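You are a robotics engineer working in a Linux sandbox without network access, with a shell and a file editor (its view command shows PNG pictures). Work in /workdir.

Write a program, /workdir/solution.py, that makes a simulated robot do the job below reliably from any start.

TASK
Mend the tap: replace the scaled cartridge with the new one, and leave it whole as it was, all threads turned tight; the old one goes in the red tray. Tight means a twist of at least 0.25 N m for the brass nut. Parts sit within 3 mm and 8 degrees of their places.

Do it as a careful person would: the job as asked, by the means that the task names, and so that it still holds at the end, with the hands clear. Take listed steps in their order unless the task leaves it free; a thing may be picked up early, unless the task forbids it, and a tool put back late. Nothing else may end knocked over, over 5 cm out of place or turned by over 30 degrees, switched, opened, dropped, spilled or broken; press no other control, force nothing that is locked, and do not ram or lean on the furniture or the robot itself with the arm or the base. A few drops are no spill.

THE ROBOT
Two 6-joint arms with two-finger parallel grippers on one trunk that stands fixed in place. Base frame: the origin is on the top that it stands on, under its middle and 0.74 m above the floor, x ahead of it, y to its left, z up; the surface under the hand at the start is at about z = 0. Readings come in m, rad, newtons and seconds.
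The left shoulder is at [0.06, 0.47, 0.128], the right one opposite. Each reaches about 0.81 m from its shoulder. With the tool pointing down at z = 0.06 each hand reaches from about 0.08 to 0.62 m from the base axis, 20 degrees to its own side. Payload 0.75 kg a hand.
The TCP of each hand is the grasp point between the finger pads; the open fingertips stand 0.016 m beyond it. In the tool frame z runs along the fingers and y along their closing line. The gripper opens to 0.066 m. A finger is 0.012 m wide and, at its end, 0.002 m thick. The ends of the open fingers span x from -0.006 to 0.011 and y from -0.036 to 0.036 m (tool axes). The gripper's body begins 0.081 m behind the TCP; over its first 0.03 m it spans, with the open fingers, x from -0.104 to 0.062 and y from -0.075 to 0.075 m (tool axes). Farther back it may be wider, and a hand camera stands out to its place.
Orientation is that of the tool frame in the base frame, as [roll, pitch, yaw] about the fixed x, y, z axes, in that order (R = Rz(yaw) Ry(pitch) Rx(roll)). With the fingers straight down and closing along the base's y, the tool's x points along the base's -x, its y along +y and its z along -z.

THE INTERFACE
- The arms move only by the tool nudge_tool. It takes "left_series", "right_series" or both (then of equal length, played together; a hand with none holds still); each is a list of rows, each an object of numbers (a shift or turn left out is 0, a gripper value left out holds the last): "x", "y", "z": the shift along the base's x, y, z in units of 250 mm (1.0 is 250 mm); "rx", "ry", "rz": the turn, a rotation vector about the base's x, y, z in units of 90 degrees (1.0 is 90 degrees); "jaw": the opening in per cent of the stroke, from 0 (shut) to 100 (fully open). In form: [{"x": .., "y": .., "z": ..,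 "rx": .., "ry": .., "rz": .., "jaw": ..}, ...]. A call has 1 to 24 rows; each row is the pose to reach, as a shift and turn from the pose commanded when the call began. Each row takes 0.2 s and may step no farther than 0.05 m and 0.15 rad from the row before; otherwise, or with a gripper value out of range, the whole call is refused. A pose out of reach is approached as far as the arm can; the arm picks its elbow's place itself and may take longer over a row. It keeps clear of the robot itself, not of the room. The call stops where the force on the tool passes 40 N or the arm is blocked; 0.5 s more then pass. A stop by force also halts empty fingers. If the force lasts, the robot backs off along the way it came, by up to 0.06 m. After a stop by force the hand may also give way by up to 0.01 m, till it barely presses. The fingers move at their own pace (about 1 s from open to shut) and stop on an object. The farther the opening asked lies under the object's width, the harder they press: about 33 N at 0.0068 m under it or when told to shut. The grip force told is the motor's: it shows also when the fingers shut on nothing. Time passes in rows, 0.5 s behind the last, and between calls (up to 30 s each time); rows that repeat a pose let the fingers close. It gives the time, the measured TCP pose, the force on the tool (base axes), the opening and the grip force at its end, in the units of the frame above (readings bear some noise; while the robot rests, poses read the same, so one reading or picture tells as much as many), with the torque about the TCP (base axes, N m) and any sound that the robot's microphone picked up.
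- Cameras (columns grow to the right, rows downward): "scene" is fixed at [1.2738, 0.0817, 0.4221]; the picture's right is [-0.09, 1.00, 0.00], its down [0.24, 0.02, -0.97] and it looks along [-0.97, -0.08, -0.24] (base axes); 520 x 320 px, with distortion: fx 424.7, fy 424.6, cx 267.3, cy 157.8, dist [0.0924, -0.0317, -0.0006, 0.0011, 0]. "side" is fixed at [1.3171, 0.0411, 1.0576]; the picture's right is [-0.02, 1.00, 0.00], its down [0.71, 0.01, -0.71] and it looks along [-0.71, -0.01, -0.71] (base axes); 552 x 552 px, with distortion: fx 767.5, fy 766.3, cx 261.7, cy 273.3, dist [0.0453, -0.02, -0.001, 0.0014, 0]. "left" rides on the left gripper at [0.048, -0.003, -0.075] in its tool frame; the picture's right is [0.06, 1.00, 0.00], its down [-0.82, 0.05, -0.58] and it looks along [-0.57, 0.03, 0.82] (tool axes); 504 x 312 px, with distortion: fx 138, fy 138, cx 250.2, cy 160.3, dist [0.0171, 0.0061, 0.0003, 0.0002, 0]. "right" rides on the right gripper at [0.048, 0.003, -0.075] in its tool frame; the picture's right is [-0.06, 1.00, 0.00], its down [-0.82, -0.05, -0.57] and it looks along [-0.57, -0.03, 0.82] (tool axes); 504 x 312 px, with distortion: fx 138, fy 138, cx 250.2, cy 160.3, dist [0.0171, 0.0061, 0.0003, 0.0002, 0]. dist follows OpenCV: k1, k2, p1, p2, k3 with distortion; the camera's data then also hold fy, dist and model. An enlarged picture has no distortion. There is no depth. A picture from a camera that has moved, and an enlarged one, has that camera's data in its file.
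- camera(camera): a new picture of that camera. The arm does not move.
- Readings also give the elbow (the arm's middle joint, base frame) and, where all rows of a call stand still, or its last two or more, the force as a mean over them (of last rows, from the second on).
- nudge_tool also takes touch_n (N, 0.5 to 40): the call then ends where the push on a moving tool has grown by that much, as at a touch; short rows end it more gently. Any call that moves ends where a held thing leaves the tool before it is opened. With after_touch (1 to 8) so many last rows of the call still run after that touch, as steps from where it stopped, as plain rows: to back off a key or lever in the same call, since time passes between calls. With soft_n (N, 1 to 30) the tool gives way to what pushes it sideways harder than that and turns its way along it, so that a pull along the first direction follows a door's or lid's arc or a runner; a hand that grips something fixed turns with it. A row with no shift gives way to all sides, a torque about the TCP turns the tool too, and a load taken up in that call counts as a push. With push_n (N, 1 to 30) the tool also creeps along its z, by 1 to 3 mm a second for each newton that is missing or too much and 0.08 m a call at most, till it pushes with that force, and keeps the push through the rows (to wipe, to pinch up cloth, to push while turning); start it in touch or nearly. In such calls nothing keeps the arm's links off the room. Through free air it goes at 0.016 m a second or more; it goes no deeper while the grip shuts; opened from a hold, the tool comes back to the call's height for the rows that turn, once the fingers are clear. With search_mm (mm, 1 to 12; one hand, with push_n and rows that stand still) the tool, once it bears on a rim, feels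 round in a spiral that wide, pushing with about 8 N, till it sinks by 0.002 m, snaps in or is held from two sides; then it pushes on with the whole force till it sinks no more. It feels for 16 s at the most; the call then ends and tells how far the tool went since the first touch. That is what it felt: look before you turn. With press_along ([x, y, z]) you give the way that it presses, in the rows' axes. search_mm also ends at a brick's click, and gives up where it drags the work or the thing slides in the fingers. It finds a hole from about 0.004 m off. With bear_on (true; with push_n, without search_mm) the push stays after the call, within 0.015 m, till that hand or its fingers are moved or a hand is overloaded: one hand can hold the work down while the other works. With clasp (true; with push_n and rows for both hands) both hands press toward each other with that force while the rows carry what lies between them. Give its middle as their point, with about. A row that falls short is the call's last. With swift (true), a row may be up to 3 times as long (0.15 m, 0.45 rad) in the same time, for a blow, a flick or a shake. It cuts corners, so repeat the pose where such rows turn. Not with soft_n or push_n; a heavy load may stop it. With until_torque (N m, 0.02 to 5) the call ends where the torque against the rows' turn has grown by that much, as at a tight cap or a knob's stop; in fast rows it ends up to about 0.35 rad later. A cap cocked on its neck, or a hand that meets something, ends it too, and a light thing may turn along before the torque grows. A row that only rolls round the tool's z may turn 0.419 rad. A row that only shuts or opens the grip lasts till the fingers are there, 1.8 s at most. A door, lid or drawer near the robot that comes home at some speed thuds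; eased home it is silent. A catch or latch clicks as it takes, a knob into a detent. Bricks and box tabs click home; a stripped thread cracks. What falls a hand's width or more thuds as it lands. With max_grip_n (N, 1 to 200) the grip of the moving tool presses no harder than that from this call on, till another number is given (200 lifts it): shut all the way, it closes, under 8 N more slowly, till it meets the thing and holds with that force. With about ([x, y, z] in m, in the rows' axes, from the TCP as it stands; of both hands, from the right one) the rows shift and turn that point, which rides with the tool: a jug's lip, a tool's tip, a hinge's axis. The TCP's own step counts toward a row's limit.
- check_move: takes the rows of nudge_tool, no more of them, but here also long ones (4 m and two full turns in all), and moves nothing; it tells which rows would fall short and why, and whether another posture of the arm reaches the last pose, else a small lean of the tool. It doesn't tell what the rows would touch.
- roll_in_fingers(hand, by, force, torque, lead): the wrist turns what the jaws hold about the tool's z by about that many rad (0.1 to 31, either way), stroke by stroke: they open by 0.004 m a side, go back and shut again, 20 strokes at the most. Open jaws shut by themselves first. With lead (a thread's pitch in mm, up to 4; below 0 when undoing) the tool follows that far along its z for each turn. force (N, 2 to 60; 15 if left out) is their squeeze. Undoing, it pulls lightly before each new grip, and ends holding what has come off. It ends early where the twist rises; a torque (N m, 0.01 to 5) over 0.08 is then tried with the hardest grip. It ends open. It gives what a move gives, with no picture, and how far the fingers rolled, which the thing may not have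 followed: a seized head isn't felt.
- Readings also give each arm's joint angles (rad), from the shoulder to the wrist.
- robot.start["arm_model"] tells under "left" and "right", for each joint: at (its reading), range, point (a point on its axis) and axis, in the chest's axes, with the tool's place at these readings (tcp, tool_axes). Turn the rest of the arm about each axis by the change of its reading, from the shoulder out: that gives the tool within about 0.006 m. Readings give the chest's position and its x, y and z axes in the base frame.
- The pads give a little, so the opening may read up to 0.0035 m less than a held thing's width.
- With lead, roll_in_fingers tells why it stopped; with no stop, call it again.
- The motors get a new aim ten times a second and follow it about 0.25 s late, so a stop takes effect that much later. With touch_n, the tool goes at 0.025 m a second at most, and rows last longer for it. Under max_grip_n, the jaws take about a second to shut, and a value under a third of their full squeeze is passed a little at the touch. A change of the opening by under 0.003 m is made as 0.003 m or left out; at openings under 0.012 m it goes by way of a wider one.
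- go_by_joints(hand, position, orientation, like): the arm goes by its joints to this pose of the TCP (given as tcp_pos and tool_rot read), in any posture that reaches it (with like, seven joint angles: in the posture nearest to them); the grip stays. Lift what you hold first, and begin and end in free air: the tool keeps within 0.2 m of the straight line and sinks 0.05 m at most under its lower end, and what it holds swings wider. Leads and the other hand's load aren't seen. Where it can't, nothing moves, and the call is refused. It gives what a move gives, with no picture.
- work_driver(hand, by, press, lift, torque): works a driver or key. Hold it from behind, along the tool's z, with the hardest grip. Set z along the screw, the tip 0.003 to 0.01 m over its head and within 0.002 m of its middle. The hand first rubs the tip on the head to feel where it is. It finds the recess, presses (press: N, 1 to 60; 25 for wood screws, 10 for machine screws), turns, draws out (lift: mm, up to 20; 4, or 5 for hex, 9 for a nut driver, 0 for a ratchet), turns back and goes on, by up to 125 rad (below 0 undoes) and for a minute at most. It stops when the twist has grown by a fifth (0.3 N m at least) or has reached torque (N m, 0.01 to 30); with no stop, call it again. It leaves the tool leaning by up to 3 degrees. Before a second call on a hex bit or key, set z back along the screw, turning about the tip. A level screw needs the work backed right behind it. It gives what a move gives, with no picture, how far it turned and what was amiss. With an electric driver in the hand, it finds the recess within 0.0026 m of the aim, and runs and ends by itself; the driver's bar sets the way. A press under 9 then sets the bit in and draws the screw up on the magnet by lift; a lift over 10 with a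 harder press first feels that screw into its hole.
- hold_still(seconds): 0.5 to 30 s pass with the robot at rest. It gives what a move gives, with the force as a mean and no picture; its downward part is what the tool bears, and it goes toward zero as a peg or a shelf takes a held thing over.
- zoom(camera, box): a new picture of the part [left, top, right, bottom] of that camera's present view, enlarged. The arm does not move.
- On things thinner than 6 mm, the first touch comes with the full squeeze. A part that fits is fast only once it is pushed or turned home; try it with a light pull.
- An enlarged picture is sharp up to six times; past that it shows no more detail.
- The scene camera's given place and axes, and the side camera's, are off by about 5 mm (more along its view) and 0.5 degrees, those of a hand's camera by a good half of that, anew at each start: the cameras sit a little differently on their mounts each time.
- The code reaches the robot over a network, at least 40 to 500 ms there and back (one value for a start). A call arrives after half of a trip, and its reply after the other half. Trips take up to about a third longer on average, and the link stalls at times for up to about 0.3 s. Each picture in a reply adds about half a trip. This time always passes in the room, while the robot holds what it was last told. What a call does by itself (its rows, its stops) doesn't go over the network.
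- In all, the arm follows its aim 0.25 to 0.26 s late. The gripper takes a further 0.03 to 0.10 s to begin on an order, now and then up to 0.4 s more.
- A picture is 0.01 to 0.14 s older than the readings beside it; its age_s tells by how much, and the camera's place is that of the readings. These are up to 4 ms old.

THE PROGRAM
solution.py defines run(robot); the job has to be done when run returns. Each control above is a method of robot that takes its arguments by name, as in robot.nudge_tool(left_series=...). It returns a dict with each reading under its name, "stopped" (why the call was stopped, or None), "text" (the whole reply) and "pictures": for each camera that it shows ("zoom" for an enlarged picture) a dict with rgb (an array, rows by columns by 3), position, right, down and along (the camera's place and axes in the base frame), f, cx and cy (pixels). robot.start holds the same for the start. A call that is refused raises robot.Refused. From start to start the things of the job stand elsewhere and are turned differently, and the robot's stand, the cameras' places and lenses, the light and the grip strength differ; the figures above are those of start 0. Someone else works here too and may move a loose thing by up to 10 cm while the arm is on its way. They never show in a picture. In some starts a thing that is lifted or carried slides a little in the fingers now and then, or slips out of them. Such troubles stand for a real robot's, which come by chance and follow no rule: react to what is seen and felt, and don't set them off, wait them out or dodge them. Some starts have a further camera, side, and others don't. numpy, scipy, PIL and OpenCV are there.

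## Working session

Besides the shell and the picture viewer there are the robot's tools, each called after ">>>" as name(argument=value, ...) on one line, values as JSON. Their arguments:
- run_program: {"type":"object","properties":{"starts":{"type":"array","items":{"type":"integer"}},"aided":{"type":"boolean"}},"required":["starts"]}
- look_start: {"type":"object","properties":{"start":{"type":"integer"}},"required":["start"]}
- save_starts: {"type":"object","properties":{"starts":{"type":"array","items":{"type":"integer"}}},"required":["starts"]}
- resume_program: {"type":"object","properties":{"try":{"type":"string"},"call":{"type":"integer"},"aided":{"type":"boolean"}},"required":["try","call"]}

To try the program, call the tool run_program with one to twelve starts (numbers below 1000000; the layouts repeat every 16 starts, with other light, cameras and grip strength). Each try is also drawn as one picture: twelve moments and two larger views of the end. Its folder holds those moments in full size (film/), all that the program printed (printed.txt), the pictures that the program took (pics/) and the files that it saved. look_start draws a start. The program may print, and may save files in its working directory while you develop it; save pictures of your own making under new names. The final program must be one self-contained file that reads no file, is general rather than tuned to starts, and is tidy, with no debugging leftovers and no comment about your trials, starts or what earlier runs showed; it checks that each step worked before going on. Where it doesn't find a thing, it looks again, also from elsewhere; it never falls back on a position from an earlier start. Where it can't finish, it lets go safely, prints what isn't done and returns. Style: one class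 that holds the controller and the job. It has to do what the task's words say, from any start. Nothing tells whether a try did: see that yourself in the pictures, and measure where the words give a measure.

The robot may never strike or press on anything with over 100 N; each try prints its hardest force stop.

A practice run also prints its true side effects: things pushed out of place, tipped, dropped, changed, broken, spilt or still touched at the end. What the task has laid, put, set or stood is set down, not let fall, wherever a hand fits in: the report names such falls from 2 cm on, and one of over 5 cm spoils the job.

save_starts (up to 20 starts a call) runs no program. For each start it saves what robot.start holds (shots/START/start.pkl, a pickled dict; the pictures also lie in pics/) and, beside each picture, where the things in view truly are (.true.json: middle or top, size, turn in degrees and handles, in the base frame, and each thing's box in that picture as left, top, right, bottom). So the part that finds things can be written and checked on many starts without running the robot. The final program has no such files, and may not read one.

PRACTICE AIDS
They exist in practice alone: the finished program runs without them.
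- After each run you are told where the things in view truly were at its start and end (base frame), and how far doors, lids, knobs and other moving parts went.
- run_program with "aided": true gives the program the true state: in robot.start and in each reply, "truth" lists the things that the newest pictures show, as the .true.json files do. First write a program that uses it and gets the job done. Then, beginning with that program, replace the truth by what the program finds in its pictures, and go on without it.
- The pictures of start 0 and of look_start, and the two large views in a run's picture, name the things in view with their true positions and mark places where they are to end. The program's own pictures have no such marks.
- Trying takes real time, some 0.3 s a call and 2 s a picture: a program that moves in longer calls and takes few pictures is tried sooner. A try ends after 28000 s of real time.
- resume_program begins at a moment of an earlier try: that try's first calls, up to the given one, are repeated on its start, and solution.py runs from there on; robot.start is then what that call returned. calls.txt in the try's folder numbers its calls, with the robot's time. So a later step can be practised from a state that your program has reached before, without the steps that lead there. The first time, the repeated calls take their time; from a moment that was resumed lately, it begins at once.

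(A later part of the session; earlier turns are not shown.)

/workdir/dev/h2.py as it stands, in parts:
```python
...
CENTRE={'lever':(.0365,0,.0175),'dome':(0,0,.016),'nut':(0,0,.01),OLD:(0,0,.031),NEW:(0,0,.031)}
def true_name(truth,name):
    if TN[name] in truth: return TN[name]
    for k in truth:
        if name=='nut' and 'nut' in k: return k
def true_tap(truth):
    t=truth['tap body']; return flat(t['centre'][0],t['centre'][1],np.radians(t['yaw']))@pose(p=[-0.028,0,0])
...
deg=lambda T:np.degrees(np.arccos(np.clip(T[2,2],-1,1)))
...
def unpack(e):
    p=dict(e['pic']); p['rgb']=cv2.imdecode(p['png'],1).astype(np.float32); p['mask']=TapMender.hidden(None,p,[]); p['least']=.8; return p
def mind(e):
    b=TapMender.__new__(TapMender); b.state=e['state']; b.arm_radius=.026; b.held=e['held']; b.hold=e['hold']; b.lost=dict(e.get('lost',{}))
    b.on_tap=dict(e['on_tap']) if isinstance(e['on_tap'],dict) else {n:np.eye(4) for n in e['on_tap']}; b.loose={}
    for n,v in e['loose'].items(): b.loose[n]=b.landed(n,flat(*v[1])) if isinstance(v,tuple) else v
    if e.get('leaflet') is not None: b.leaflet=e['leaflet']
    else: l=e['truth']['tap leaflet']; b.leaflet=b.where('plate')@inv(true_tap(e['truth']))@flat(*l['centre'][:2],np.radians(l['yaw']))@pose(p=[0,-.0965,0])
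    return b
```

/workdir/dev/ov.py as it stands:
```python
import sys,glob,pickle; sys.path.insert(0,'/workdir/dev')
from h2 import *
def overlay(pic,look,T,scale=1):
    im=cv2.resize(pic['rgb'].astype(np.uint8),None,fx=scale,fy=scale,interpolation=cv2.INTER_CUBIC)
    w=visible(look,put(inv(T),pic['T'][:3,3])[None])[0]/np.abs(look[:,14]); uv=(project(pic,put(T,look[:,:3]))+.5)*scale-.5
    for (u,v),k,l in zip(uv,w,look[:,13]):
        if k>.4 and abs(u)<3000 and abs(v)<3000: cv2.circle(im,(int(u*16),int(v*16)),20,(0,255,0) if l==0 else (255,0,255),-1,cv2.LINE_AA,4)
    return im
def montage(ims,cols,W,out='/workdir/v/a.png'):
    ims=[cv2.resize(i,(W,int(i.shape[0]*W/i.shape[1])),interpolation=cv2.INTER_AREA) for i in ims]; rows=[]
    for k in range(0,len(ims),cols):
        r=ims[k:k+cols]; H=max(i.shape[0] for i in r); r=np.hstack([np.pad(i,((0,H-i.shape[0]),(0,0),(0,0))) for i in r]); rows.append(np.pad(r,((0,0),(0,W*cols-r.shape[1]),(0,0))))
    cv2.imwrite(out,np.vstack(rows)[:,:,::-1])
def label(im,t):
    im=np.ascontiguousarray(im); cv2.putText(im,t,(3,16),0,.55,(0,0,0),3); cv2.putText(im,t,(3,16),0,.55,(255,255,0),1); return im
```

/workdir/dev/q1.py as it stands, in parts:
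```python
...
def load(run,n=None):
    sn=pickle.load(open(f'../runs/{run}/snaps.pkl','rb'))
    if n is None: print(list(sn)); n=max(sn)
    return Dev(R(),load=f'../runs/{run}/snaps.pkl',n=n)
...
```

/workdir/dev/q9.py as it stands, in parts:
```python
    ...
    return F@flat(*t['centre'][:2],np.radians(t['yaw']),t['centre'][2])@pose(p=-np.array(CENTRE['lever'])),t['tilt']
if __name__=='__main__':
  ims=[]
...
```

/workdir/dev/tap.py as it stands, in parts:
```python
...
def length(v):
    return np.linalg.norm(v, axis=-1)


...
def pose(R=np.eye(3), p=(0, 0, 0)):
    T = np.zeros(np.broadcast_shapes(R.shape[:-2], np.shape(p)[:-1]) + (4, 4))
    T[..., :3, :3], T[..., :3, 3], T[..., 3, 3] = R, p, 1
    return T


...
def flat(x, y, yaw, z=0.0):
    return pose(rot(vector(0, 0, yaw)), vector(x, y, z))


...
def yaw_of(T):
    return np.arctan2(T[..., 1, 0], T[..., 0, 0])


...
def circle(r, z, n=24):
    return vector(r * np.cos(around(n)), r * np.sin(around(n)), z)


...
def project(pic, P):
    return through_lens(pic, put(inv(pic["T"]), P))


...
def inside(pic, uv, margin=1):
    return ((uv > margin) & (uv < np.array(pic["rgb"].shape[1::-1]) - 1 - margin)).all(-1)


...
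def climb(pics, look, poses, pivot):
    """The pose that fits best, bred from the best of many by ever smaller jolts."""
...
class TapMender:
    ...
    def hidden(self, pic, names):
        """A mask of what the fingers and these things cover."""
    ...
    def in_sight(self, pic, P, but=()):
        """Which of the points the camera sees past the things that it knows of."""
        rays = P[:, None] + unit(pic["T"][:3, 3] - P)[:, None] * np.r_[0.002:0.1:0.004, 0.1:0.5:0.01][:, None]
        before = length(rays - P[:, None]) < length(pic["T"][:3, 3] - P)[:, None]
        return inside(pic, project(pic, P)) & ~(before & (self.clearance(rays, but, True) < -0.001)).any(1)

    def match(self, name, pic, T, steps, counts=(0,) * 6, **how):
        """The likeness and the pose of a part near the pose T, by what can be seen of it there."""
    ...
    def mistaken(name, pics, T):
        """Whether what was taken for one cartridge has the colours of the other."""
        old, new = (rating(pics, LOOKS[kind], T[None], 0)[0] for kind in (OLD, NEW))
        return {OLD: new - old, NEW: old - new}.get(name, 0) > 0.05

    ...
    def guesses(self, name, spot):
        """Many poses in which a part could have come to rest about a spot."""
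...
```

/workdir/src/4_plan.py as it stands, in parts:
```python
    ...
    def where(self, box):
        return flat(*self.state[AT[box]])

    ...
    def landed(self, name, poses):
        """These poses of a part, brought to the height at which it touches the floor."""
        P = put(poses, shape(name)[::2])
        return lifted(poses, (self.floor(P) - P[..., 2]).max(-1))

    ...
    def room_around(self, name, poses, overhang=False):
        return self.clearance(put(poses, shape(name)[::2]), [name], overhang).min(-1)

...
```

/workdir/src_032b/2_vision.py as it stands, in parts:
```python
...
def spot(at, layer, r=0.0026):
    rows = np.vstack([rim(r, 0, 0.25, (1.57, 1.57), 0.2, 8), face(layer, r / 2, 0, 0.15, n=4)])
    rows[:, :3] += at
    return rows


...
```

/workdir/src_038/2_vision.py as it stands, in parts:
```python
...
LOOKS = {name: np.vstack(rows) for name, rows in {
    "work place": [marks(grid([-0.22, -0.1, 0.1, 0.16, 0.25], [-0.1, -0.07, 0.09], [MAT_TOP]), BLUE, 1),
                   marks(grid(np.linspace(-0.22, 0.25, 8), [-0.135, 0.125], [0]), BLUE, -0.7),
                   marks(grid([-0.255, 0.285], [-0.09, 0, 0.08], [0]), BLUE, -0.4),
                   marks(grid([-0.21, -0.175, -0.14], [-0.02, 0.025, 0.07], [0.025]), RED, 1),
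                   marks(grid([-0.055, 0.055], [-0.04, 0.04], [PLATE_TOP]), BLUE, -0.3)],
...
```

```bash
cd /workdir/dev; for s in 171:"DROP new" 173:"DROP lever" 176:"DROP old"; do echo "== $s"; awk -v p="${s#*:}" '$0~p{f=1} f' ../runs/039_start${s%%:*}/full.txt | grep -v "leaflet err\|find_again\|reg BAD" | cut -c1-150 | head -48; done
```

```text
== 171:DROP new
[53 120s] DROP new cartridge [ 123 -111   80]
dropped new cartridge; trying again
[55 120s] search new cartridge [ 123 -111   80]
[63 140s] suspects: truth [ 140 -165   18] tilt 90 rank 0 off 12 
[72 154s] examine new cartridge 0.65 spot [ 145 -154   20] tilt 90/90 err [-1.8  1.2 -2.1]
[81 180s] examine new cartridge 0.23 spot [ 60 -41  44] tilt 132/90 err [ -56.2 -166.5   20. ]
[90 206s] examine new cartridge 0.27 spot [ 93 -53  28] tilt 152/90 err [ -31.5 -131.2   22.3]
[94 226s] locate new cartridge [0.57] [ 143 -161   17] tilt 89/90 err [-1.3  2.1 -1.1]
[97 229s] locate new cartridge [0.55] [ 143 -162   18] tilt 86/90 err [-1.1  2.9  0.5]
[101 237s] closed on new cartridge l [ 143.2 -163.6   23.5] tilt [-1.8 32.7] hd -86 F [3.1, -1.7, 0.0] Mz -0.01 w 0.0333
[103 239s] hold new cartridge [0.76, 0.77] d [-0.   1.3] 1.2 tilt 87/90 err [-1.4  2.9 -1.2]
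[104 244s] TEXT nudge_tool ['heard: thud']
[105 246s] DROP new cartridge [ 142 -162  182]
dropped new cartridge; trying again
[107 246s] search new cartridge [ 142 -162  182]
[116 268s] suspects: truth [ 141 -164   18] tilt 90 rank 0 off 14 
[125 283s] examine new cartridge 0.64 spot [ 145 -151   20] tilt 90/90 err [-0.9  1.6 -1.9]
[134 310s] examine new cartridge 0.22 spot [ 61 -40  44] tilt 127/90 err [ -61.3 -159.4   21.1]
[143 336s] examine new cartridge 0.68 spot [ 142 -190   20] tilt 90/90 err [-0.7  1.4 -1.8]
[147 354s] locate new cartridge [0.71] [ 144 -161   16] tilt 89/90 err [-2.3  3.  -1.8]
[150 358s] locate new cartridge [0.72] [ 145 -161   16] tilt 89/90 err [-2.6  3.3 -2. ]
[155 367s] closed on new cartridge l [ 146.5 -163.    20.4] tilt [-8.2 40.6] hd 92 F [-0.3, 0.4, -0.2] Mz -0.03 w 0.0334
[157 369s] hold new cartridge [0.76, 0.76] d [ 0.6 -0.8] -0.2 tilt 89/90 err [-2.3  4.2 -1.1]
[159 375s] DROP new cartridge [ 145 -163   88]
dropped new cartridge; trying again
[161 375s] search new cartridge [ 145 -163   88]
[169 393s] suspects: truth [  57 -172   18] tilt 90 rank 0 off 12 
[178 409s] examine new cartridge 0.64 spot [  65 -163   20] tilt 90/90 err [-0.4  2.4 -2. ]
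[187 436s] examine new cartridge 0.31 spot [ 61 -40  44] tilt 42/90 err [-103.7 -104.4   48.8]
[196 464s] examine new cartridge 0.43 spot [  88 -136   20] tilt 151/90 err [-16.2  -2.8   1.3]
Stopped: no hand can get at the new cartridge. Not done: have the new cartridge at hand, take the lever off, take the dome off, take the nut off, put 
== 173:DROP lever
[446 709s] DROP lever [216  57 154]
dropped lever; trying again
[448 709s] search lever [216  57 154]
[456 723s] suspects: truth [227  36  26] tilt 0 rank 1 off 36 
[465 737s] examine lever 0.71 spot [53 43 44] tilt 96/0 err [ 147.3 -166.7    8. ] yaw -113
[468 746s] locate lever [0.72] [27 56 30] tilt 116/0 err [ 145.6 -167.2    3.6] yaw -113
[471 750s] locate lever [0.71] [24 63 29] tilt 126/0 err [ 143.  -173.8    3. ] yaw -112
the lever is to be taken another way; trying again
[476 755s] locate lever [0.76] [26 57 28] tilt 124/0 err [ 145.3 -169.1    2.7] yaw -114
[479 757s] locate lever [0.75] [26 56 28] tilt 123/0 err [ 146.1 -167.9    2.7] yaw -113
[486 768s] closed on lever r [39.7 52.6 77.1] tilt [ -4.2 -12.1] hd -83 F [1.0, 0.7, 1.0] Mz 0.01 w 0.0613
the fingers didn't get the lever; trying again
[491 772s] locate lever [0.73] [29 54 26] tilt 117/0 err [ 144.6 -165.2    2.3] yaw -116
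[494 774s] locate lever [0.71] [30 53 26] tilt 116/0 err [ 145.2 -164.2    1.9] yaw -116
the lever is to be taken another way; trying again
[503 792s] reg  [-1.9 -2.  -1.3] [(76, 102), (15, 13), (36, 34)]
[510 808s] locate lever [0.69] [30 52 24] tilt 114/0 err [ 144.6 -164.4   -0.2] yaw -114
[513 810s] locate lever [0.72] [30 52 25] tilt 114/0 err [ 144.2 -164.2   -0.2] yaw -114
the lever is to be taken another way; trying again
[521 826s] locate lever [0.72] [24 53 24] tilt 112/0 err [ 147.7 -169.    -1.4] yaw -112
the lever is to be taken another way; trying again
Stopped: no hand can get at the lever. Not done: put the lever on, press the lever home, take the hands away.
== 176:DROP old
[196 413s] DROP old cartridge [ -1   1 149]
dropped old cartridge; trying again
[198 413s] search old cartridge [ -1   1 149]
[206 433s] suspects: truth [ -1   1 105] tilt 0 rank 0 off 11 
[215 450s] examine old cartridge 0.65 spot [ 10   0 115] tilt 0/0 err [-0.1  0.2 -0.5] yaw 4
[224 477s] examine old cartridge 0.65 spot [75  0 90] tilt 20/0 err [-3.8  1.6 -1.5] yaw 9
[233 504s] examine old cartridge 0.32 spot [87 39 28] tilt 150/0 err [-69.2  60.3 -83.9] yaw -9
[236 515s] locate old cartridge [0.54] [  1   1 100] tilt 27/0 err [-2.4  0.1 -1. ] yaw 15
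[239 520s] locate old cartridge [0.46] [ -1   1 102] tilt 23/0 err [-1.1 -1.4  0.3] yaw 3
[245 533s] closed on old cartridge r [ -5.1  18.6 156.1] tilt [  3.3 -14.7] hd -87 F [0.9, 1.5, 0.4] Mz -0.01 w 0.024
the fingers didn't get the old cartridge; trying again
[250 538s] locate old cartridge [0.53] [ -1   1 102] tilt 27/0 err [-1.8 -1.6  1. ] yaw -11
[253 542s] locate old cartridge [0.55] [ -1   2 103] tilt 23/0 err [-2.8 -2.   1.2] yaw -16
[260 557s] closed on old cartridge r [  0.2  22.9 158.2] tilt [ -0.3 -14.7] hd -105 F [-1.9, -2.8, -1.9] Mz 0.02 w 0.024
the fingers didn't get the old cartridge; trying again
[265 562s] locate old cartridge [0.54] [  0   3 103] tilt 21/0 err [-3.1 -1.7  1.8] yaw -20
[268 566s] locate old cartridge [0.57] [ -1   3 104] tilt 20/0 err [-3.  -2.   2.6] yaw -20
[273 576s] closed on old cartridge r [  2.   16.4 157.5] tilt [ -1.9 -11.9] hd -110 F [2.2, 2.9, 1.6] Mz -0.01 w 0.024
the fingers didn't get the old cartridge; trying again
[278 582s] locate old cartridge [0.58] [  1   4 104] tilt 21/0 err [-3.6 -2.6  2.9] yaw -21
[281 585s] locate old cartridge [0.57] [  1   4 105] tilt 20/0 err [-3.6 -2.6  3.4] yaw -23
[286 596s] closed on old cartridge r [  5.8  17.9 157.7] tilt [ -2.1 -10.9] hd -112 F [2.6, 2.1, 0.1] Mz 0.02 w 0.024
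the fingers didn't get the old cartridge; trying again
[291 600s] locate old cartridge [0.58] [  1   4 105] tilt 20/0 err [-3.6 -2.4  3.5] yaw -23
[294 604s] locate old cartridge [0.58] [  1   4 105] tilt 20/0 err [-4.  -2.3  3.7] yaw -25
[299 615s] closed on old cartridge r [  5.7  18.  158.3] tilt [ -2.9 -10.9] hd -113 F [1.4, 1.6, 0.9] Mz -0.01 w 0.024
the fingers didn't get the old cartridge; trying again
[304 620s] locate old cartridge [0.57] [  1   3 104] tilt 25/0 err [-3.4 -1.6  3. ] yaw -18
[307 624s] locate old cartridge [0.51] [  1   1 102] tilt 31/0 err [-2.2 -0.9  0.4] yaw 1
[314 639s] closed on old cartridge r [  7.8  27.3 157.3] tilt [ -6.5 -21.1] hd -89 F [0.1, 0.3, 0.7] Mz 0.0 w 0.024
the fingers didn't get the old cartridge; trying again
[319 644s] locate old cartridge [0.51] [  1   1 102] tilt 33/0 err [-2.3 -1.2  0.3] yaw 1
[322 648s] locate old cartridge [0.44]
the old cartridge isn't where it was; trying again
[324 648s] search old cartridge [  1   1 102]
[331 668s] suspects: truth [  0   1 105] tilt 0 rank 0 off 10 
[340 685s] examine old cartridge 0.64 spot [ 10   0 115] tilt 1/0 err [ 0.3 -0.1 -0.2] yaw 4
[349 711s] examine old cartridge 0.61 spot [75  0 90] tilt 2/0 err [ 0.3  0.2 -0.1] yaw 3
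[358 737s] examine old cartridge 0.34 spot [90 30 28] tilt 145/0 err [-66.2  58.3 -89.7] yaw -26
[361 749s] locate old cartridge [0.64] [  0   1 102] tilt 2/0 err [-0.1 -0.1  0.8] yaw -1
[364 753s] locate old cartridge [0.68] [  0   1 101] tilt 0/0 err [-0.1 -0.2  0.4] yaw 3
[367 760s] closed on old cartridge r [  0.4   2.6 136.5] tilt [ 0.9 -8.3] hd -86 F [0.9, 0.8, 0.2] Mz -0.02 w 0.0078
[369 762s] hold old cartridge [0.57, 0.56] d [ 3.2 -2.8] -0.9 tilt 1/0 err [-3.  -3.8  2.5] yaw 1
[373 770s] hold old cartridge [0.64, 0.65] d [-3.9  0.2] -1.4 tilt 1/1 err [-0.8 -0.7  2.9] yaw 1
[374 774s] let go old cartridge tilt 1 r [-175.7   31.1   74.1] tilt [-3.5 -6.1] hd -120 F [1.3, 0.4, 12.9] Mz -0.04 w 0.0078
[380 781s] locate old cartridge [0.65] [-176   31   40] tilt 1/0 err [ 0.2 -1.   1.3] yaw -1
[380 781s] ===== put_on new cartridge
[386 793s] locate new cartridge [0.76] [227 -55  35] tilt 0/0 err [-0.2  0.6 -0. ] yaw -0
```

```bash
cd /workdir/dev; export OMP_NUM_THREADS=1 OPENBLAS_NUM_THREADS=1; cat > f1.py <<'E'
from ov import *
ims=[]
for run,ns in (('039_start173',(458,466)),('039_start185',(103,111)),('039_start185',(179,187)),('039_start181',(191,199))):
    D=pickle.load(open(f'../runs/{run}/data.pkl','rb'))
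    nxt=[e for e in D if e['n']>ns[1] and e['tag'].startswith('locate')][0]; name=nxt['tag'][7:]; T=nxt['loose'][name]
    k=0
    for e in D:
        if ns[0]<=e['n']<=ns[1] and e['kind']=='zoom' and k<3:
            p=unpack(e); b=mind(e); b.loose.pop(name,0); k+=1
            ims.append(label(overlay(p,LOOKS[name],T,1),f"{run[-3:]} {e['n']} {b.match(name,p,T,[.0012]*3+[.025]*3)[0]:.2f}"))
montage(ims,3,440)
E
python3 f1.py; sed -n 1,340p ../src/2_vision.py | grep -n "def " 
```

```text
5:def project(pic, P):
9:def through_lens(pic, Q):
20:def on_level(pic, uv, z):
28:def sample(image, uv, how=cv2.INTER_LINEAR):
33:def inside(pic, uv, margin=1):
37:def paint(mask, pic, P):
44:def blueness(logs):
48:def redness(logs):
52:def ramp(value, none, full):
58:def box_edges(name, eye):
71:def limb(E, T, eye):
79:def edge_score(name, a, b):
89:def find_edges(pic, name, T, reach, mask):
118:def edge_errors(pic, T, E, at, normal):
131:def layers(pic, blur):
148:def marks(P, layer, weight, along=UP, faces=(UP, UP), cone=0.0):
155:def slanted(slope, n):
160:def rim(r, z, weight, slopes=(0, 1.57), cone=0.0, n=24):
165:def curve(profile, weight, n=32):
170:def wall(r, foot, top, weight):
174:def ridge(a, b, weight, faces=(UP, UP), n=6):
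178:def bar(T, half, weight, n):
188:def face(layer, r, z, weight, slope=1.57, n=12):
192:def speck(at, layer, r=0.0026):
198:def off_handle(rows):
203:def cartridge_look(body):
210:def on_leaflet(*spots):
253:def visible(look, eyes):
262:def likeness(pic, look, poses, blur=0):
285:def rating(pics, look, poses, within):
292:def seek(pics, look, T, steps, counts, pivot=np.zeros(3), axes=np.eye(3), doubt=0.01, tries=2):
298:    def merit(x, within):
315:def climb(pics, look, poses, pivot):
329:def clutter(pic, P, mask):
```

View /workdir/v/a.png

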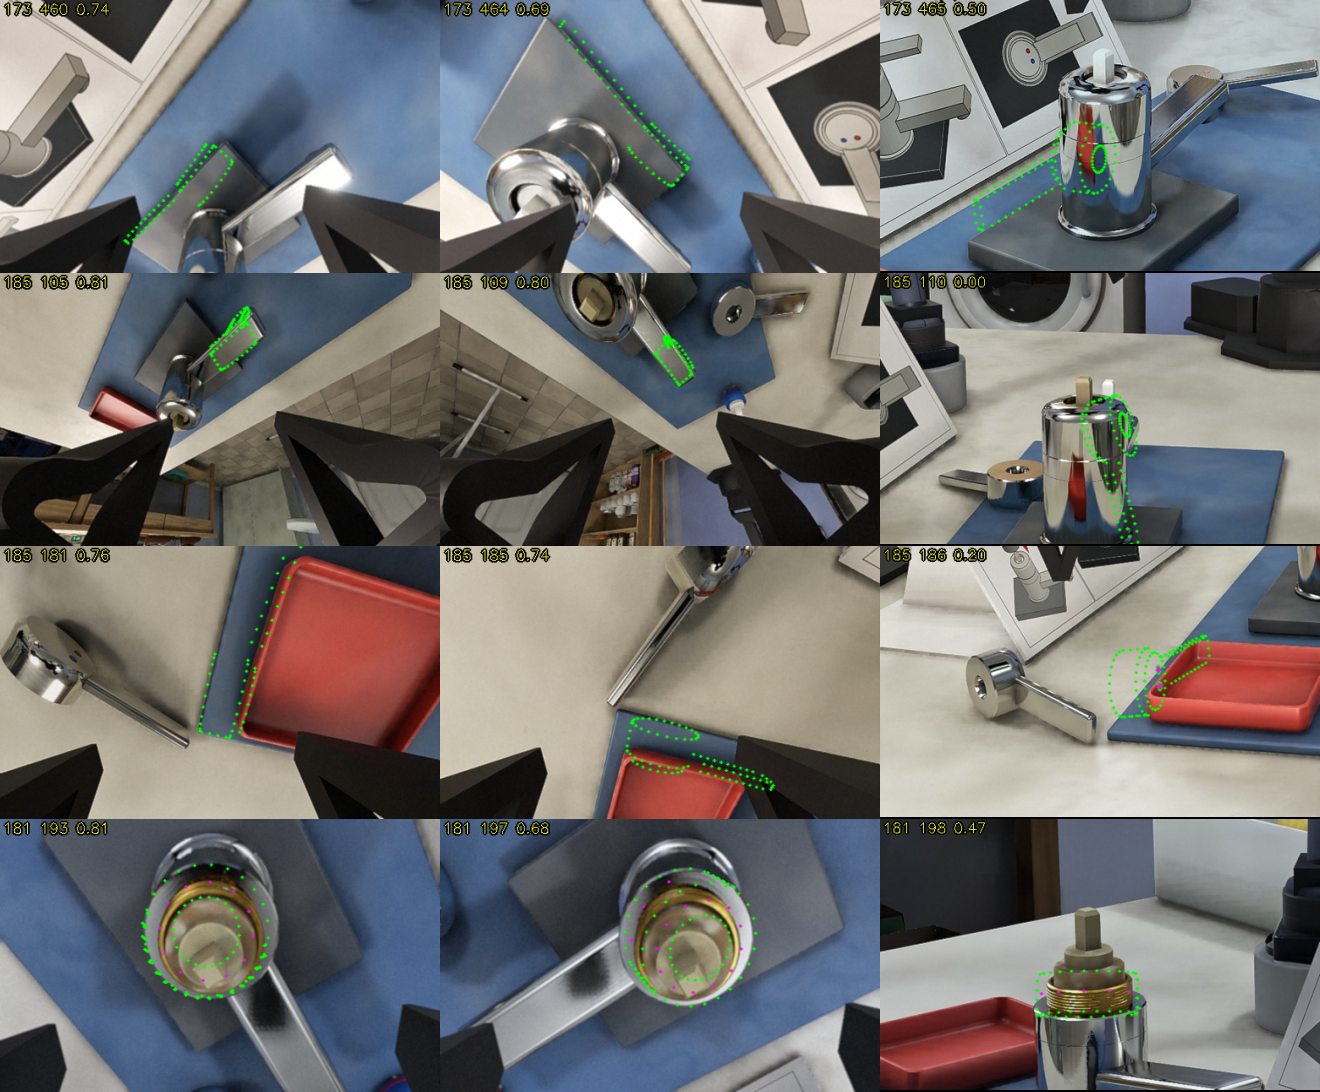

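```bash
cd /workdir; sed -n 33,78p src/2_vision.py; sed -n 128,340p src/2_vision.py; sed -n 1,58p src/5_see.py
```

```text
def inside(pic, uv, margin=1):
    return ((uv > margin) & (uv < np.array(pic["rgb"].shape[1::-1]) - 1 - margin)).all(-1)


def paint(mask, pic, P):
    """Marks the hull of the points in the mask."""
    P = P[put(inv(pic["T"]), P)[:, 2] > 0.002]
    if len(P) > 2:
        cv2.fillConvexPoly(mask, cv2.convexHull(project(pic, P).clip(-3000, 3000).round().astype(np.int32)), 1)


def blueness(logs):
    return logs[..., 2] - logs[..., 0]


def redness(logs):
    return logs[..., 0] - logs[..., 1]


def ramp(value, none, full):
    return ((value - none) / (full - none)).clip(0, 1)


# ---- The edges of the mat, the tap's plate and the tray tell the cameras where they are. ----

def box_edges(name, eye):
    """Points on a box's outline as seen from the eye: place, direction, outward, radius, side."""
    long, wide, foot, top, r, step = BOXES[name]
    rows = []
    for side, out in enumerate(circle(1, 0, 4)):
        half, run = (wide / 2, long) if side % 2 else (long / 2, wide)
        along = np.cross(UP, out)
        z = foot + r if eye @ out > half else top - r
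        for s in np.linspace(0.01 - run / 2, run / 2 - 0.01, int(run / step)):
            rows.append(np.r_[out * (half - r) + along * s + z * UP, along, out, r, side])
    return np.array(rows)


def limb(E, T, eye):
    """Where the view grazes the rounded edges E of a box at T; their directions; outward."""
    P, along, out = put(T, E[:, :3]), E[:, 3:6] @ T[:3, :3].T, E[:, 6:9] @ T[:3, :3].T
    across = unit(np.cross(along, P - eye))
    across *= np.where(dot(across, out) < 0, -1, 1)[:, None]
    return P + across * E[:, 9:10], along, across


EDGE, SKEW, BLUE, VIVID, RED, BRASS, DARK, PALE = range(8)


def layers(pic, blur):
    """Per pixel: the direction of an edge (as a doubled angle) and how far it is of each colour."""
    if "layers" not in pic:
        logs = cv2.GaussianBlur(np.log(pic["rgb"] + 20), (0, 0), 0.8)
        dy, dx = np.gradient(logs, axis=(0, 1))
        xx, yy, xy = (cv2.GaussianBlur(dot(a, b), (0, 0), 0.7) for a, b in ((dx, dx), (dy, dy), (dx, dy)))
        strength = xx + yy + 0.04 ** 2
        blue, red, light = blueness(logs), redness(logs), logs.mean(-1)
        pic["layers"] = {0: np.stack([
            (xx - yy) / strength, 2 * xy / strength, ramp(blue, 0.25, 0.5), ramp(logs[..., 2] - logs[..., 1], 0.28, 0.42),
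            ramp(red, 0.3, 0.6), ramp(-blue, 0.2, 0.5) * ramp(red, 0.55, 0.35), ramp(light, 4.1, 3.7),
            ramp(light, 4.3, 4.8) * ramp(np.abs(blue), 0.45, 0.25)], -1).astype(np.float32)}
    if blur not in pic["layers"]:
        pic["layers"][blur] = cv2.GaussianBlur(pic["layers"][0], (0, 0), blur)
    return pic["layers"][blur]


def marks(P, layer, weight, along=UP, faces=(UP, UP), cone=0.0):
    """Rows of a look: place, direction, two faces of which one must face the eye within a cone (its
    cosine), layer and weight (below 0: anything but that colour)."""
    columns = [np.broadcast_to(v, P.shape) for v in (P, along, *faces)]
    return np.hstack(columns + [np.tile([cone, layer, weight / len(P)], (len(P), 1))])


def slanted(slope, n):
    """Directions all round, rising by that angle."""
    return circle(np.cos(slope), np.sin(slope), n)


def rim(r, z, weight, slopes=(0, 1.57), cone=0.0, n=24):
    """A round edge between two faces whose normals rise by these angles."""
    return marks(circle(r, z, n), EDGE, weight, np.cross(UP, circle(1, 0, n)), [slanted(a, n) for a in slopes], cone)


def curve(profile, weight, n=32):
    """A smooth round face (r, z, slope), which shows as an edge where the view grazes it; it has no direction."""
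    return np.vstack([marks(circle(r, z, n), EDGE, 8 * weight / len(profile), 0, [slanted(a, n)] * 2) for r, z, a in profile])


def wall(r, foot, top, weight):
    return curve([(r, z, 0) for z in np.linspace(foot, top, 4)], weight)


def ridge(a, b, weight, faces=(UP, UP), n=6):
    return marks(np.linspace(a, b, n), EDGE, weight, unit(np.subtract(b, a)), faces)


def bar(T, half, weight, n):
    """The long edges of a box at T, and those of its far end."""
    x, y, z = T[:3, :3].T * np.array(half)[:, None]
    rows = []
    for a, b in ((y, z), (z, -y), (-y, -z), (-z, y)):
        rows += [ridge(T[:3, 3] + a + b - 0.8 * x, T[:3, 3] + a + b + 0.8 * x, weight, unit(np.array([a, b])), n),
                 ridge(T[:3, 3] + x + a - 0.6 * b, T[:3, 3] + x + a + 0.6 * b, weight * length(b) / half[0], unit(np.array([a, x])), 3)]
    return np.vstack(rows)


def face(layer, r, z, weight, slope=1.57, n=12):
    return marks(circle(r, z, n), layer, weight, faces=[slanted(slope, n)] * 2, cone=0.15)


def speck(at, layer, r=0.0026):
    rows = np.vstack([rim(r, 0, 0.25, (1.57, 1.57), 0.2, 8), face(layer, r / 2, 0, 0.15, n=4)])
    rows[:, :3] += at
    return rows


def off_handle(rows):
    """The marks on that side of the lever's hub which its handle doesn't cover."""
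    return rows[rows[:, 0] < 0.01]


def cartridge_look(body):
    return [rim(0.0119, 0.0412, 1), rim(0.012, 0.0345, 0.6, (0.6, 0.6), 0.5), rim(0.017, 0.0346, 1),
            rim(0.0172, 0.0046, 0.5, (0, -1.57)), rim(0.0174, 0.0076, 0.4, (0, 0)), rim(0.0174, 0.0112, 0.4, (0, 0)),
            wall(0.0175, 0.013, 0.032, 0.6), bar(pose(rot([0, -TURN / 4, 0]), 0.0523 * UP), [0.009, 0.0045, 0.0045], 0.2, 4),
            face(body, 0.015, 0.035, 0.4), face(body, 0.0175, 0.022, 1.5, 0)]


def on_leaflet(*spots):
    """Points given by how far they lie along the leaflet (m) and up it (0 to 1)."""
    return np.array([[x + 0.004, -0.003, 0] + up * LEAFLET_SLOPE for x, up in spots])


LOOKS = {name: np.vstack(rows) for name, rows in {
    "work place": [marks(grid([-0.22, -0.1, 0.1, 0.16, 0.25], [-0.1, -0.07, 0.09], [MAT_TOP]), BLUE, 1),
                   marks(grid(np.linspace(-0.22, 0.25, 8), [-0.135, 0.125], [0]), BLUE, -0.7),
                   marks(grid([-0.255, 0.285], [-0.09, 0, 0.08], [0]), BLUE, -0.4),
                   marks(grid([-0.21, -0.175, -0.14], [-0.02, 0.025, 0.07], [0.025]), RED, 1),
                   marks(grid([-0.055, 0.055], [-0.04, 0.04], [PLATE_TOP]), BLUE, -0.3)],
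    "tray": [marks(grid([-0.04, 0, 0.04], [-0.05, 0, 0.05], [0.025]), RED, 1),
             marks(grid([-0.058, 0.058], [-0.05, 0, 0.05], [0.025]), RED, -0.3),
             marks(grid([-0.04, 0, 0.04], [-0.068, 0.068], [0.025]), RED, -0.3)],
    "plate": [marks(grid([-0.06, 0, 0.06], [-0.046, 0.046], [PLATE_TOP]), BLUE, -1),
              marks(grid([-0.06, 0, 0.06], [-0.046, 0.046], [PLATE_TOP]), RED, -0.3),
              marks(grid([-0.082, 0.082], [-0.045, -0.03, 0.03, 0.045], [MAT_TOP]), BLUE, 0.5),
              marks(grid([-0.06, -0.03, 0.03, 0.06], [-0.067, 0.067], [MAT_TOP]), BLUE, 0.5)],
    "leaflet": [marks(on_leaflet(*grid([0.062, 0.074], [0.14, 0.23, 0.32]), *grid([0.1, 0.14], [0.13, 0.33]), (-0.076, 0.17),
                                 (-0.04, 0.1), (-0.02, 0.085), (-0.06, 0.2), (-0.18, 0.615), (-0.15, 0.575)), DARK, 1),
                marks(on_leaflet(*grid(np.linspace(-0.13, 0.19, 6), [0.03, 0.95]), *grid([0.04, -0.09], [0.25, 0.33]),
                                 (0.17, 0.12), (0.17, 0.34), (-0.13, 0.72), (0.1, 0.7), (0, 0.7)), PALE, 1),
                marks(on_leaflet((0.034, 0.71), (0.05, 0.68), (0.067, 0.71)), BRASS, 0.3),
                *[ridge(*on_leaflet(a, b), 0.2) for a, b in (((0.054, 0.13), (0.054, 0.33)), ((0.06, 0.11), (0.145, 0.11)),
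                                                             ((0.06, 0.352), (0.145, 0.352)))],
                *[ridge(*on_leaflet(a, b), 0.35, n=12) for a, b in (((-0.2, 1), (0.2, 1)), ((-0.2, 0), (0.2, 0)),
                                                                    ((-0.212, 0.35), (-0.212, 1)), ((0.208, 0.3), (0.208, 1)))]],
    "lever": [rim(0.0197, 0.025, 0.9, (0.6, 1.57)), rim(0.023, 0.02, 0.4, (0, 0.6)), off_handle(wall(0.023, 0.002, 0.018, 0.3)),
              rim(0.0227, 0.001, 0.9, (0, -1.57)), rim(0.009, 0, 0.6, (-1.57, -1.57), 0.2),
              bar(pose(rot([0, -0.143, 0]), [0.059, 0, 0.0265]), [0.036, 0.0099, 0.003], 0.5, 10),
              speck([0.008, 0.006, 0.025], RED), speck([0.008, -0.006, 0.025], VIVID)],
    "dome": [rim(0.014, 0.032, 1, (1.57, 1.57), 0.1), rim(0.028, 0.024, 0.7, (0, 0.3)), wall(0.028, 0.002, 0.022, 0.5),
             curve([(0.02 + 0.008 * np.cos(a), 0.023 + 0.008 * np.sin(a), a) for a in (0.25, 0.55, 0.85, 1.15)], 0.6),
             rim(0.028, 0, 1, (0, -1.57)), rim(0.0265, 0, 0.6, (-1.57, -1.57), 0.2),
             rim(0.0138, 0.0288, 0.7, (-1.83, -1.83), 0.78)],
    "nut": [rim(0.0127, 0.02, 1, (1.57, 1.57), 0.1), rim(0.024, 0.02, 1), wall(0.025, 0.003, 0.017, 0.4), rim(0.0247, 0, 1, (0, -1.57)),
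            rim(0.0222, 0, 0.6, (-1.57, -1.57), 0.2), rim(0.0127, 0.0165, 0.8, (-1.9, -1.9), 0.68),
            face(BRASS, 0.018, 0.02, 0.6), face(BRASS, 0.023, 0, 0.6, -1.57), face(BRASS, 0.025, 0.01, 0.5, 0)],
    OLD: cartridge_look(BRASS),
    NEW: cartridge_look(VIVID) + [face(PALE, 0.009, 0.042, 0.4), face(RED, 0.0177, 0.009, 0.5, 0)],
}.items()}


def visible(look, eyes):
    """How much each mark of a look counts for eyes at these places in its frame."""
    P = look[:, :3]
    far = np.sqrt(dot(eyes, eyes)[:, None] - 2 * eyes @ P.T + dot(P, P))
    facing = np.maximum(*[eyes @ n.T - dot(n, P) for n in (look[:, 6:9], look[:, 9:12])]) / far
    smooth = ~look[:, 3:6].any(1)
    return np.where(smooth, 1.6 - 10 * np.abs(facing), 8 * (facing - look[:, 12])).clip(0, 1) * np.abs(look[:, 14])


def likeness(pic, look, poses, blur=0):
    """How well the picture shows a thing of that look at each pose: 0 for chance, 1 at best. It is
    lower where less than the picture's least share of the thing would show."""
    if len(poses) > 600:
        return np.concatenate([likeness(pic, look, part, blur) for part in np.array_split(poses, len(poses) // 500 + 1)])
    look, T = look.astype(np.float32), (inv(pic["T"]) @ poses).astype(np.float32)
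    weights = visible(look, -dot(np.swapaxes(T[:, :3, :3], 1, 2), T[:, None, :3, 3]))
    i, j = np.nonzero(weights)
    smooth, layer = ~look[:, 3:6].any(1), look[j, 13].astype(int)
    Q = (T[:, :3, :3] @ look[:, :3].T + T[:, :3, 3:])[i, :, j]
    A = (T[:, :3, :3] @ np.where(smooth[:, None], look[:, 6:9], look[:, 3:6]).T)[i, :, j]
    nx, ny = np.where(smooth[j], A.T[:2], np.cross(Q, A).T[:2])
    uv = through_lens(pic, Q)
    seen = inside(pic, uv)
    u, v = (uv + 0.5).astype(int).T * seen
    weight, maps = weights[i, j] * seen * (pic["mask"][v, u] == 0), layers(pic, blur)
    value = maps[v, u, layer]
    value = np.where(layer == EDGE, (value * (nx * nx - ny * ny) + maps[v, u, SKEW] * 2 * nx * ny) / (nx * nx + ny * ny + 1e-12), value)
    value = np.where(look[j, 14] < 0, 1 - value, value)
    total, shown = (np.bincount(i, w, len(poses)) for w in (weight * value, weight))
    return total / np.maximum(shown, pic["least"] * weights.sum(1) + 1e-9)


def rating(pics, look, poses, within):
    """The likeness over several pictures, blurred so that a pose may be off by about so much."""
    far = [np.median(length(poses[:, :3, 3] - pic["T"][:3, 3])) for pic in pics]
    return np.mean([likeness(pic, look, poses, round(min(0.5 * within * pic["f"][0] / d, 8)))
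                    for pic, d in zip(pics, far)], 0)


def seek(pics, look, T, steps, counts, pivot=np.zeros(3), axes=np.eye(3), doubt=0.01, tries=2):
    """Seeks a thing so many steps either way from the pose T: three shifts along the axes and three turns
    about them, round its pivot. Going far costs doubt. Gives the fits as (likeness, pose), the best first."""
    random, free = np.random.default_rng(0), np.flatnonzero(steps)
    scale = (np.kron(np.eye(2), axes) * steps)[:, free]

    def merit(x, within):
        return rating(pics, look, jolted(T, pivot, x @ scale.T), within * steps[0]) - doubt * np.log1p(dot(x, x))

    seeds = grid(*[np.arange(-counts[k], counts[k] + 1) for k in free])
    score, fits = merit(seeds, 1), []
    for _ in range(tries):
        x, cov = seeds[score.argmax()], 0.5 * np.eye(len(free))
        score[length(seeds - x) < 2.5] = -1
        for _ in range(9):
            tried = random.multivariate_normal(x, cov, 160)
            best = tried[np.argsort(-merit(tried, np.sqrt(cov[0, 0])))[:16]]
            cov = 0.15 * cov + 0.85 * (best - x).T @ (best - x) / len(best)
            x = best.mean(0)
        fits.append((merit(x[None], 0)[0], jolted(T, pivot, scale @ x)))
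    return sorted(fits, key=lambda fit: -fit[0])


def climb(pics, look, poses, pivot):
    """The pose that fits best, bred from the best of many by ever smaller jolts."""
    random, step = np.random.default_rng(0), 0.003
    poses = poses[np.argsort(-rating(pics, look, poses, 0.004))[:1500]]
    while step > 0.0006:
        jolts = random.normal(size=(len(poses), 6000 // len(poses) + 2, 6)) * np.repeat([0.7 * step, 25 * step], 3)
        jolts[:, 0] = 0
        brood = jolted(poses[:, None], pivot, jolts)
        score = rating(pics, look, brood.reshape(-1, 4, 4), step).reshape(len(poses), -1)
        best = np.argsort(-score.max(1))[:len(poses) * 2 // 5 + 1]
        poses, step = brood[best, score.argmax(1)[best]], 0.78 * step
    return poses[0]


def clutter(pic, P, mask):
    """For a sheet of points 3 mm apart: how full of edges in all directions the unmasked picture is
    around each, as it is at a part but not at a straight edge; and how much of it shows there."""
    dy, dx = np.gradient(cv2.GaussianBlur(np.log(pic["rgb"] + 20), (0, 0), 0.7), axis=(0, 1))
    xx, yy, xy = dot(dx, dx), dot(dy, dy), dot(dx, dy)
    strength = xx + yy + 0.15 ** 2
    maps = np.stack([xx + yy, xx - yy, 2 * xy, strength], -1) * ((mask == 0) / strength)[..., None]
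    uv = project(pic, P)
    shown = inside(pic, uv) & (put(inv(pic["T"]), P)[..., 2] > 0.02)
    disc = cv2.getStructuringElement(cv2.MORPH_ELLIPSE, (19, 19))
    sheet = cv2.filter2D(sample(cv2.GaussianBlur(maps, (0, 0), 1), uv) * shown[..., None], -1, disc / disc.sum())
    return sheet[..., 0] - length(sheet[..., 1:3]), sheet[..., 3]

    # ---- Seeing ----

    @staticmethod
    def given_pose(shot):
        return rigid([shot["right"], shot["down"], shot["along"]], shot["position"])

    def picture(self, camera, shot):
        rgb = np.asarray(shot["rgb"], np.float32)
        f, c = np.array([shot["f"], shot.get("fy", shot["f"])]), np.array([shot["cx"], shot["cy"]]) - 0.5
        pic = dict(camera=camera, rgb=rgb, f=f, c=c, dist=np.array(shot.get("dist", np.zeros(5)), float), least=0.8,
                   field=1.3 * ((np.maximum(c, rgb.shape[1::-1] - c) / f) ** 2).sum(), given=self.given_pose(shot))
        if camera in self.arms:
            pic.update(q=self.joints(camera), opening=self.now[camera + "_gripper_width"])
        self.place_camera(pic, self.state)
        pic["mask"] = self.hidden(pic, [])
        return pic

    def look(self, camera):
        return self.picture(camera, self.call("camera", camera=camera)["pictures"][camera])

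    def close_up(self, camera, point, radius):
        """An enlarged picture of what lies within that radius of the point."""
        wide = self.picture(camera, self.shots[camera])
        size = np.array(wide["rgb"].shape[1::-1])
        uv = project(wide, point + radius * np.vstack([np.eye(3), -np.eye(3)]))
        half = size * np.clip((np.ptp(uv, axis=0) / size).max(), 0.18, 1) / 2
        middle = ((uv.min(0) + uv.max(0)) / 2).clip(half, size - half)
        box = np.r_[middle - half, middle + half].round().astype(int).tolist()
        return self.picture(camera, self.call("zoom", camera=camera, box=box)["pictures"]["zoom"])

    def place_camera(self, pic, state):
        """Sets the picture's camera pose by that state; gives how it moves with the state."""
        camera, moves = pic["camera"], np.zeros((6, STATES))
        if camera in self.arms:
            tool, points, axes = self.forward(camera, pic["q"] + state[AT[camera]])
            eye = state[AT[camera + " eye"]]
            pic["tool"] = nudged(tool, state[AT["jitter"]])
            pic["T"] = pic["tool"] @ self.mount[camera] @ pose(rot(eye[3:]), eye[:3])
            moves[:, AT[camera]] = np.vstack([np.cross(points, axes).T, axes.T])
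            moves[:, AT[camera + " eye"]] = twists(pic["T"])
            moves[:, AT["jitter"]] = twists(pose(p=tool[:3, 3]))
        else:
            pic["T"] = pic["given"] @ pose(rot(state[AT[camera]][3:]), state[AT[camera]][:3])
            moves[:, AT[camera]] = twists(pic["T"])
        return moves

    def hidden(self, pic, names):
        """A mask of what the fingers and these things cover."""
        mask = np.zeros(pic["rgb"].shape[:2], np.uint8)
        for name in names:
            for solid in SOLIDS[name]:
                paint(mask, pic, put(self.pose_of(name), outline(solid)))
        if "tool" in pic:
            for side in (-1, 1):
                paint(mask, pic, put(pic["tool"], (FINGER + [0, pic["opening"] / 2, 0]) * [1, side, 1]))
        return mask
```

```bash
cd /workdir/dev; export OMP_NUM_THREADS=1 OPENBLAS_NUM_THREADS=1; grep -c "examine" ../runs/03[3-9]*/full.txt | awk -F'[/_:]' '{a[$3]+=$NF} END{for(k in a) print k,a[k]}'; cat > f2.py <<'E'
# collect every examine call with its pictures
from ov import *
import re
out=[]
for f in sorted(glob.glob('../runs/03[3-9]*/full.txt')):
    run=f.split('/')[2]; L=[m for m in (re.match(r'\[(\d+) \d+s\] examine (\D+) ([\d.]+) spot \[([^\]]*)\](.*)',l) for l in open(f)) if m]
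    if not L: continue
    D=pickle.load(open(f'../runs/{run}/data.pkl','rb')); prev=0
    for m in L:
        n=int(m[1]); E=[e for e in D if e['kind']=='zoom' and e['tag']=='examine '+m[2] and prev<e['n']<=n]; prev=n
        if not E or not E[-1]['truth']: continue
        out.append(dict(run=run,n=n,name=m[2],old=float(m[3]),spot=np.array(m[4].split(),float)/1e3,rest=m[5],E=E))
pickle.dump(out,open('/tmp/exam.pkl','wb')); print(len(out))
E
python3 f2.py; ls -la /tmp/exam.pkl; sed -n 194,251p ../src/1_head.py
```

```text
033 82
034 89
036 30
037 20
038 19
039 88
328
-rw-r--r-- 1 agent agent 70927598 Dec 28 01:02 /tmp/exam.pkl
def circle(r, z, n=24):
    return vector(r * np.cos(around(n)), r * np.sin(around(n)), z)


def outline(solid):
    """Points on the rims of a solid."""
    x, y, half_x, half_y, r, foot, top = solid
    if r:
        return np.vstack([circle(r, foot, 12), circle(r, top, 12), vector(0, 0, [foot, top])])
    return grid(np.linspace(x - half_x, x + half_x, 3), [y - half_y, y + half_y], [foot, top])


def distance(solid, P, overhang=False):
    """How far the points are outside a solid; what lies under it counts as inside, unless it may overhang."""
    x, y, half_x, half_y, r, foot, top = solid
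    a, b = np.abs(P[..., 0] - x) - half_x, np.abs(P[..., 1] - y) - half_y
    side = np.hypot(a.clip(0), b.clip(0)) + np.maximum(a, b).clip(None, 0) - r
    end = np.maximum(foot - P[..., 2], P[..., 2] - top) if overhang else P[..., 2] - top
    return np.hypot(side.clip(0), end.clip(0)) + np.maximum(side, end).clip(None, 0)


@lru_cache(None)
def shape(name):
    return np.vstack([outline(solid) for solid in SOLIDS[name]])


@lru_cache(None)
def hand_points(opening):
    """Points on the outside of the fingers, the gripper's body and the wrist, in the tool frame."""
    fingers = [grid([-0.007 - 0.18 * up, 0.007 + 0.18 * up], side * (opening / 2 + np.array([0, 0.003 + 0.55 * up])), [0.016 - up])
               for side in (-1, 1) for up in (0, 0.008, 0.016, 0.026, 0.038, 0.052, 0.066)]
    rail = [grid([-0.03, 0, 0.03], np.linspace(-0.075, 0.075, 7), [-0.081]), grid([-0.03, 0.03], [-0.075, -0.05, 0.05, 0.075], [-0.105])]
    cameras = [grid([-0.104, -0.08, -0.055, 0.062], [-0.028, 0, 0.028], [-0.078]), grid([-0.104, 0.062], [-0.028, 0.028], [-0.13])]
    return np.vstack(fingers + rail + cameras + [circle(0.045, z, 8) for z in (-0.165, -WRIST)])


def opening_for(width):
    return min(width + 0.016, JAW)


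@lru_cache(None)
def grasps(name, at_tap=False):
    """The ways to take a part. Each holds rows of tool poses; those in one row hold it alike, as it is round."""
    part, found = PARTS[name], []
    leans = np.arange(-21, 21) * 0.15
    for point, width, ways in part.grips[:1] if at_tap else part.grips:
        lean, heading = grid(leans[np.abs(leans) < (part.steepest + 0.01 if at_tap else 4)], around(ways)).T
        shy = 0.006 * np.abs(np.sin(lean)) * np.cos(lean)  # so that the corner of a leaning fingertip goes no deeper
        tools = down(point + np.outer(shy, UP), heading, lean).reshape(-1, ways if part.period < TURN and ways > 4 else 1, 4, 4)
        P = put(tools[:, 0], np.vstack([hand_points(width + 0.004), hand_points(opening_for(width))]))
        room = np.min([distance(solid, P, True) for solid in SOLIDS[name]], (0, 2))
        found.append(Grasp(tools[room > 0.0005], width))
    return found


def some(rows, count):
    """The indices of at most so many of the rows, from all over them."""
    return np.random.default_rng(0).permutation(len(rows))[:count]
```

```bash
cd /workdir/dev; export OMP_NUM_THREADS=1 OPENBLAS_NUM_THREADS=1; cat > f3.py <<'E'
from ov import *
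C=pickle.load(open('/tmp/exam.pkl','rb'))
def lines(b,pic,thick=0.003):
    for box,(long,wide,foot,top,*_) in BOXES.items():
        rings=[(0,foot),(0,top)]+([(0.005,top),(0.006,TRAY_FLOOR)] if box=='tray' else [])
        for inset,z in rings:
            c=np.array([[1,1,0],[1,-1,0],[-1,-1,0],[-1,1,0],[1,1,0]])*[long/2-inset,wide/2-inset,0]+z*UP
            P=put(b.where(box),np.linspace(c[:-1],c[1:],200).reshape(-1,3)); Q=put(inv(pic['T']),P); uv=project(pic,P); ok=(Q[:,2]>.02)&inside(pic,uv,-20)
            for (u,v),r in zip(uv[ok],thick/2*pic['f'][0]/Q[ok,2]): cv2.circle(pic['mask'],(int(round(u)),int(round(v))),int(r+1.5),1,-1)
def one(c,variant):
    b=mind(c['E'][-1]); name=c['name']; b.loose.pop(name,0); part=PARTS[name]; spot=put(b.where('plate'),c['spot'])
    pics=[unpack(e) for e in c['E']]; pics=[p for p in pics if b.in_sight(p,spot+circle(.02,.01,8)).mean()>.4]
    truth=c['E'][-1]['truth']; k=true_name(truth,name); F=b.where('plate')@inv(true_tap(truth))
    t=truth.get(k); cen=put(F,t['centre']) if t else np.ones(3)*9
    res=dict(run=c['run'],n=c['n'],name=name,spot=c['spot'],near=length((cen-spot)[:2]),cen=put(inv(b.where('plate')),cen),T=None,cams=[p['camera'] for p in pics],fresh=k in c['E'][-1]['fresh'])
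    poses=b.guesses(name,spot)
    if len(pics)<2 or not len(poses): return res
    if variant:
        for p in pics:
            lines(b,p)
            if spot[2]<.06: p['mask']|=b.hidden(p,['body','spout'])
    T=climb(pics,LOOKS[name],poses,part.middle)
    if T[2,2]>.99 and spot[2]<.06: T=pose(flat(0,0,yaw_of(T))[:3,:3],put(T,part.middle))@pose(p=-part.middle)
    res.update(T=T,scores=[b.match(name,p,T,[.0012]*3+[.025]*3)[0] for p in pics],shown=[b.in_sight(p,put(T,LOOKS[name][:,:3]),[name]).mean() for p in pics],mist=b.mistaken(name,pics,T),
      room=b.room_around(name,T,True),gap=T[2,3]-b.landed(name,T)[2,3],err=length(put(T,CENTRE[name])-cen),dtilt=abs(deg(T)-t['tilt']) if t else 99)
    return res
def both(i): return [one(C[i],v) for v in (0,1)]
if __name__=='__main__':
    from multiprocessing import Pool
    pickle.dump(Pool(2).map(both,range(len(C)),4),open('/tmp/exam_res.pkl','wb'))
E
time python3 f3.py
```

```text
Still running in the background as job /tmp/bash_jobs.1000/b9d40eaeb0aa (pid 11417).
```

```bash
ps aux | grep f3.py | head; ls -la /tmp/exam_res.pkl
```

```text
agent    11955  0.0  0.0   4320  2672 ?        S    01:33   0:00 grep f3.pyls: cannot access '/tmp/exam_res.pkl': No such file or directory
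```

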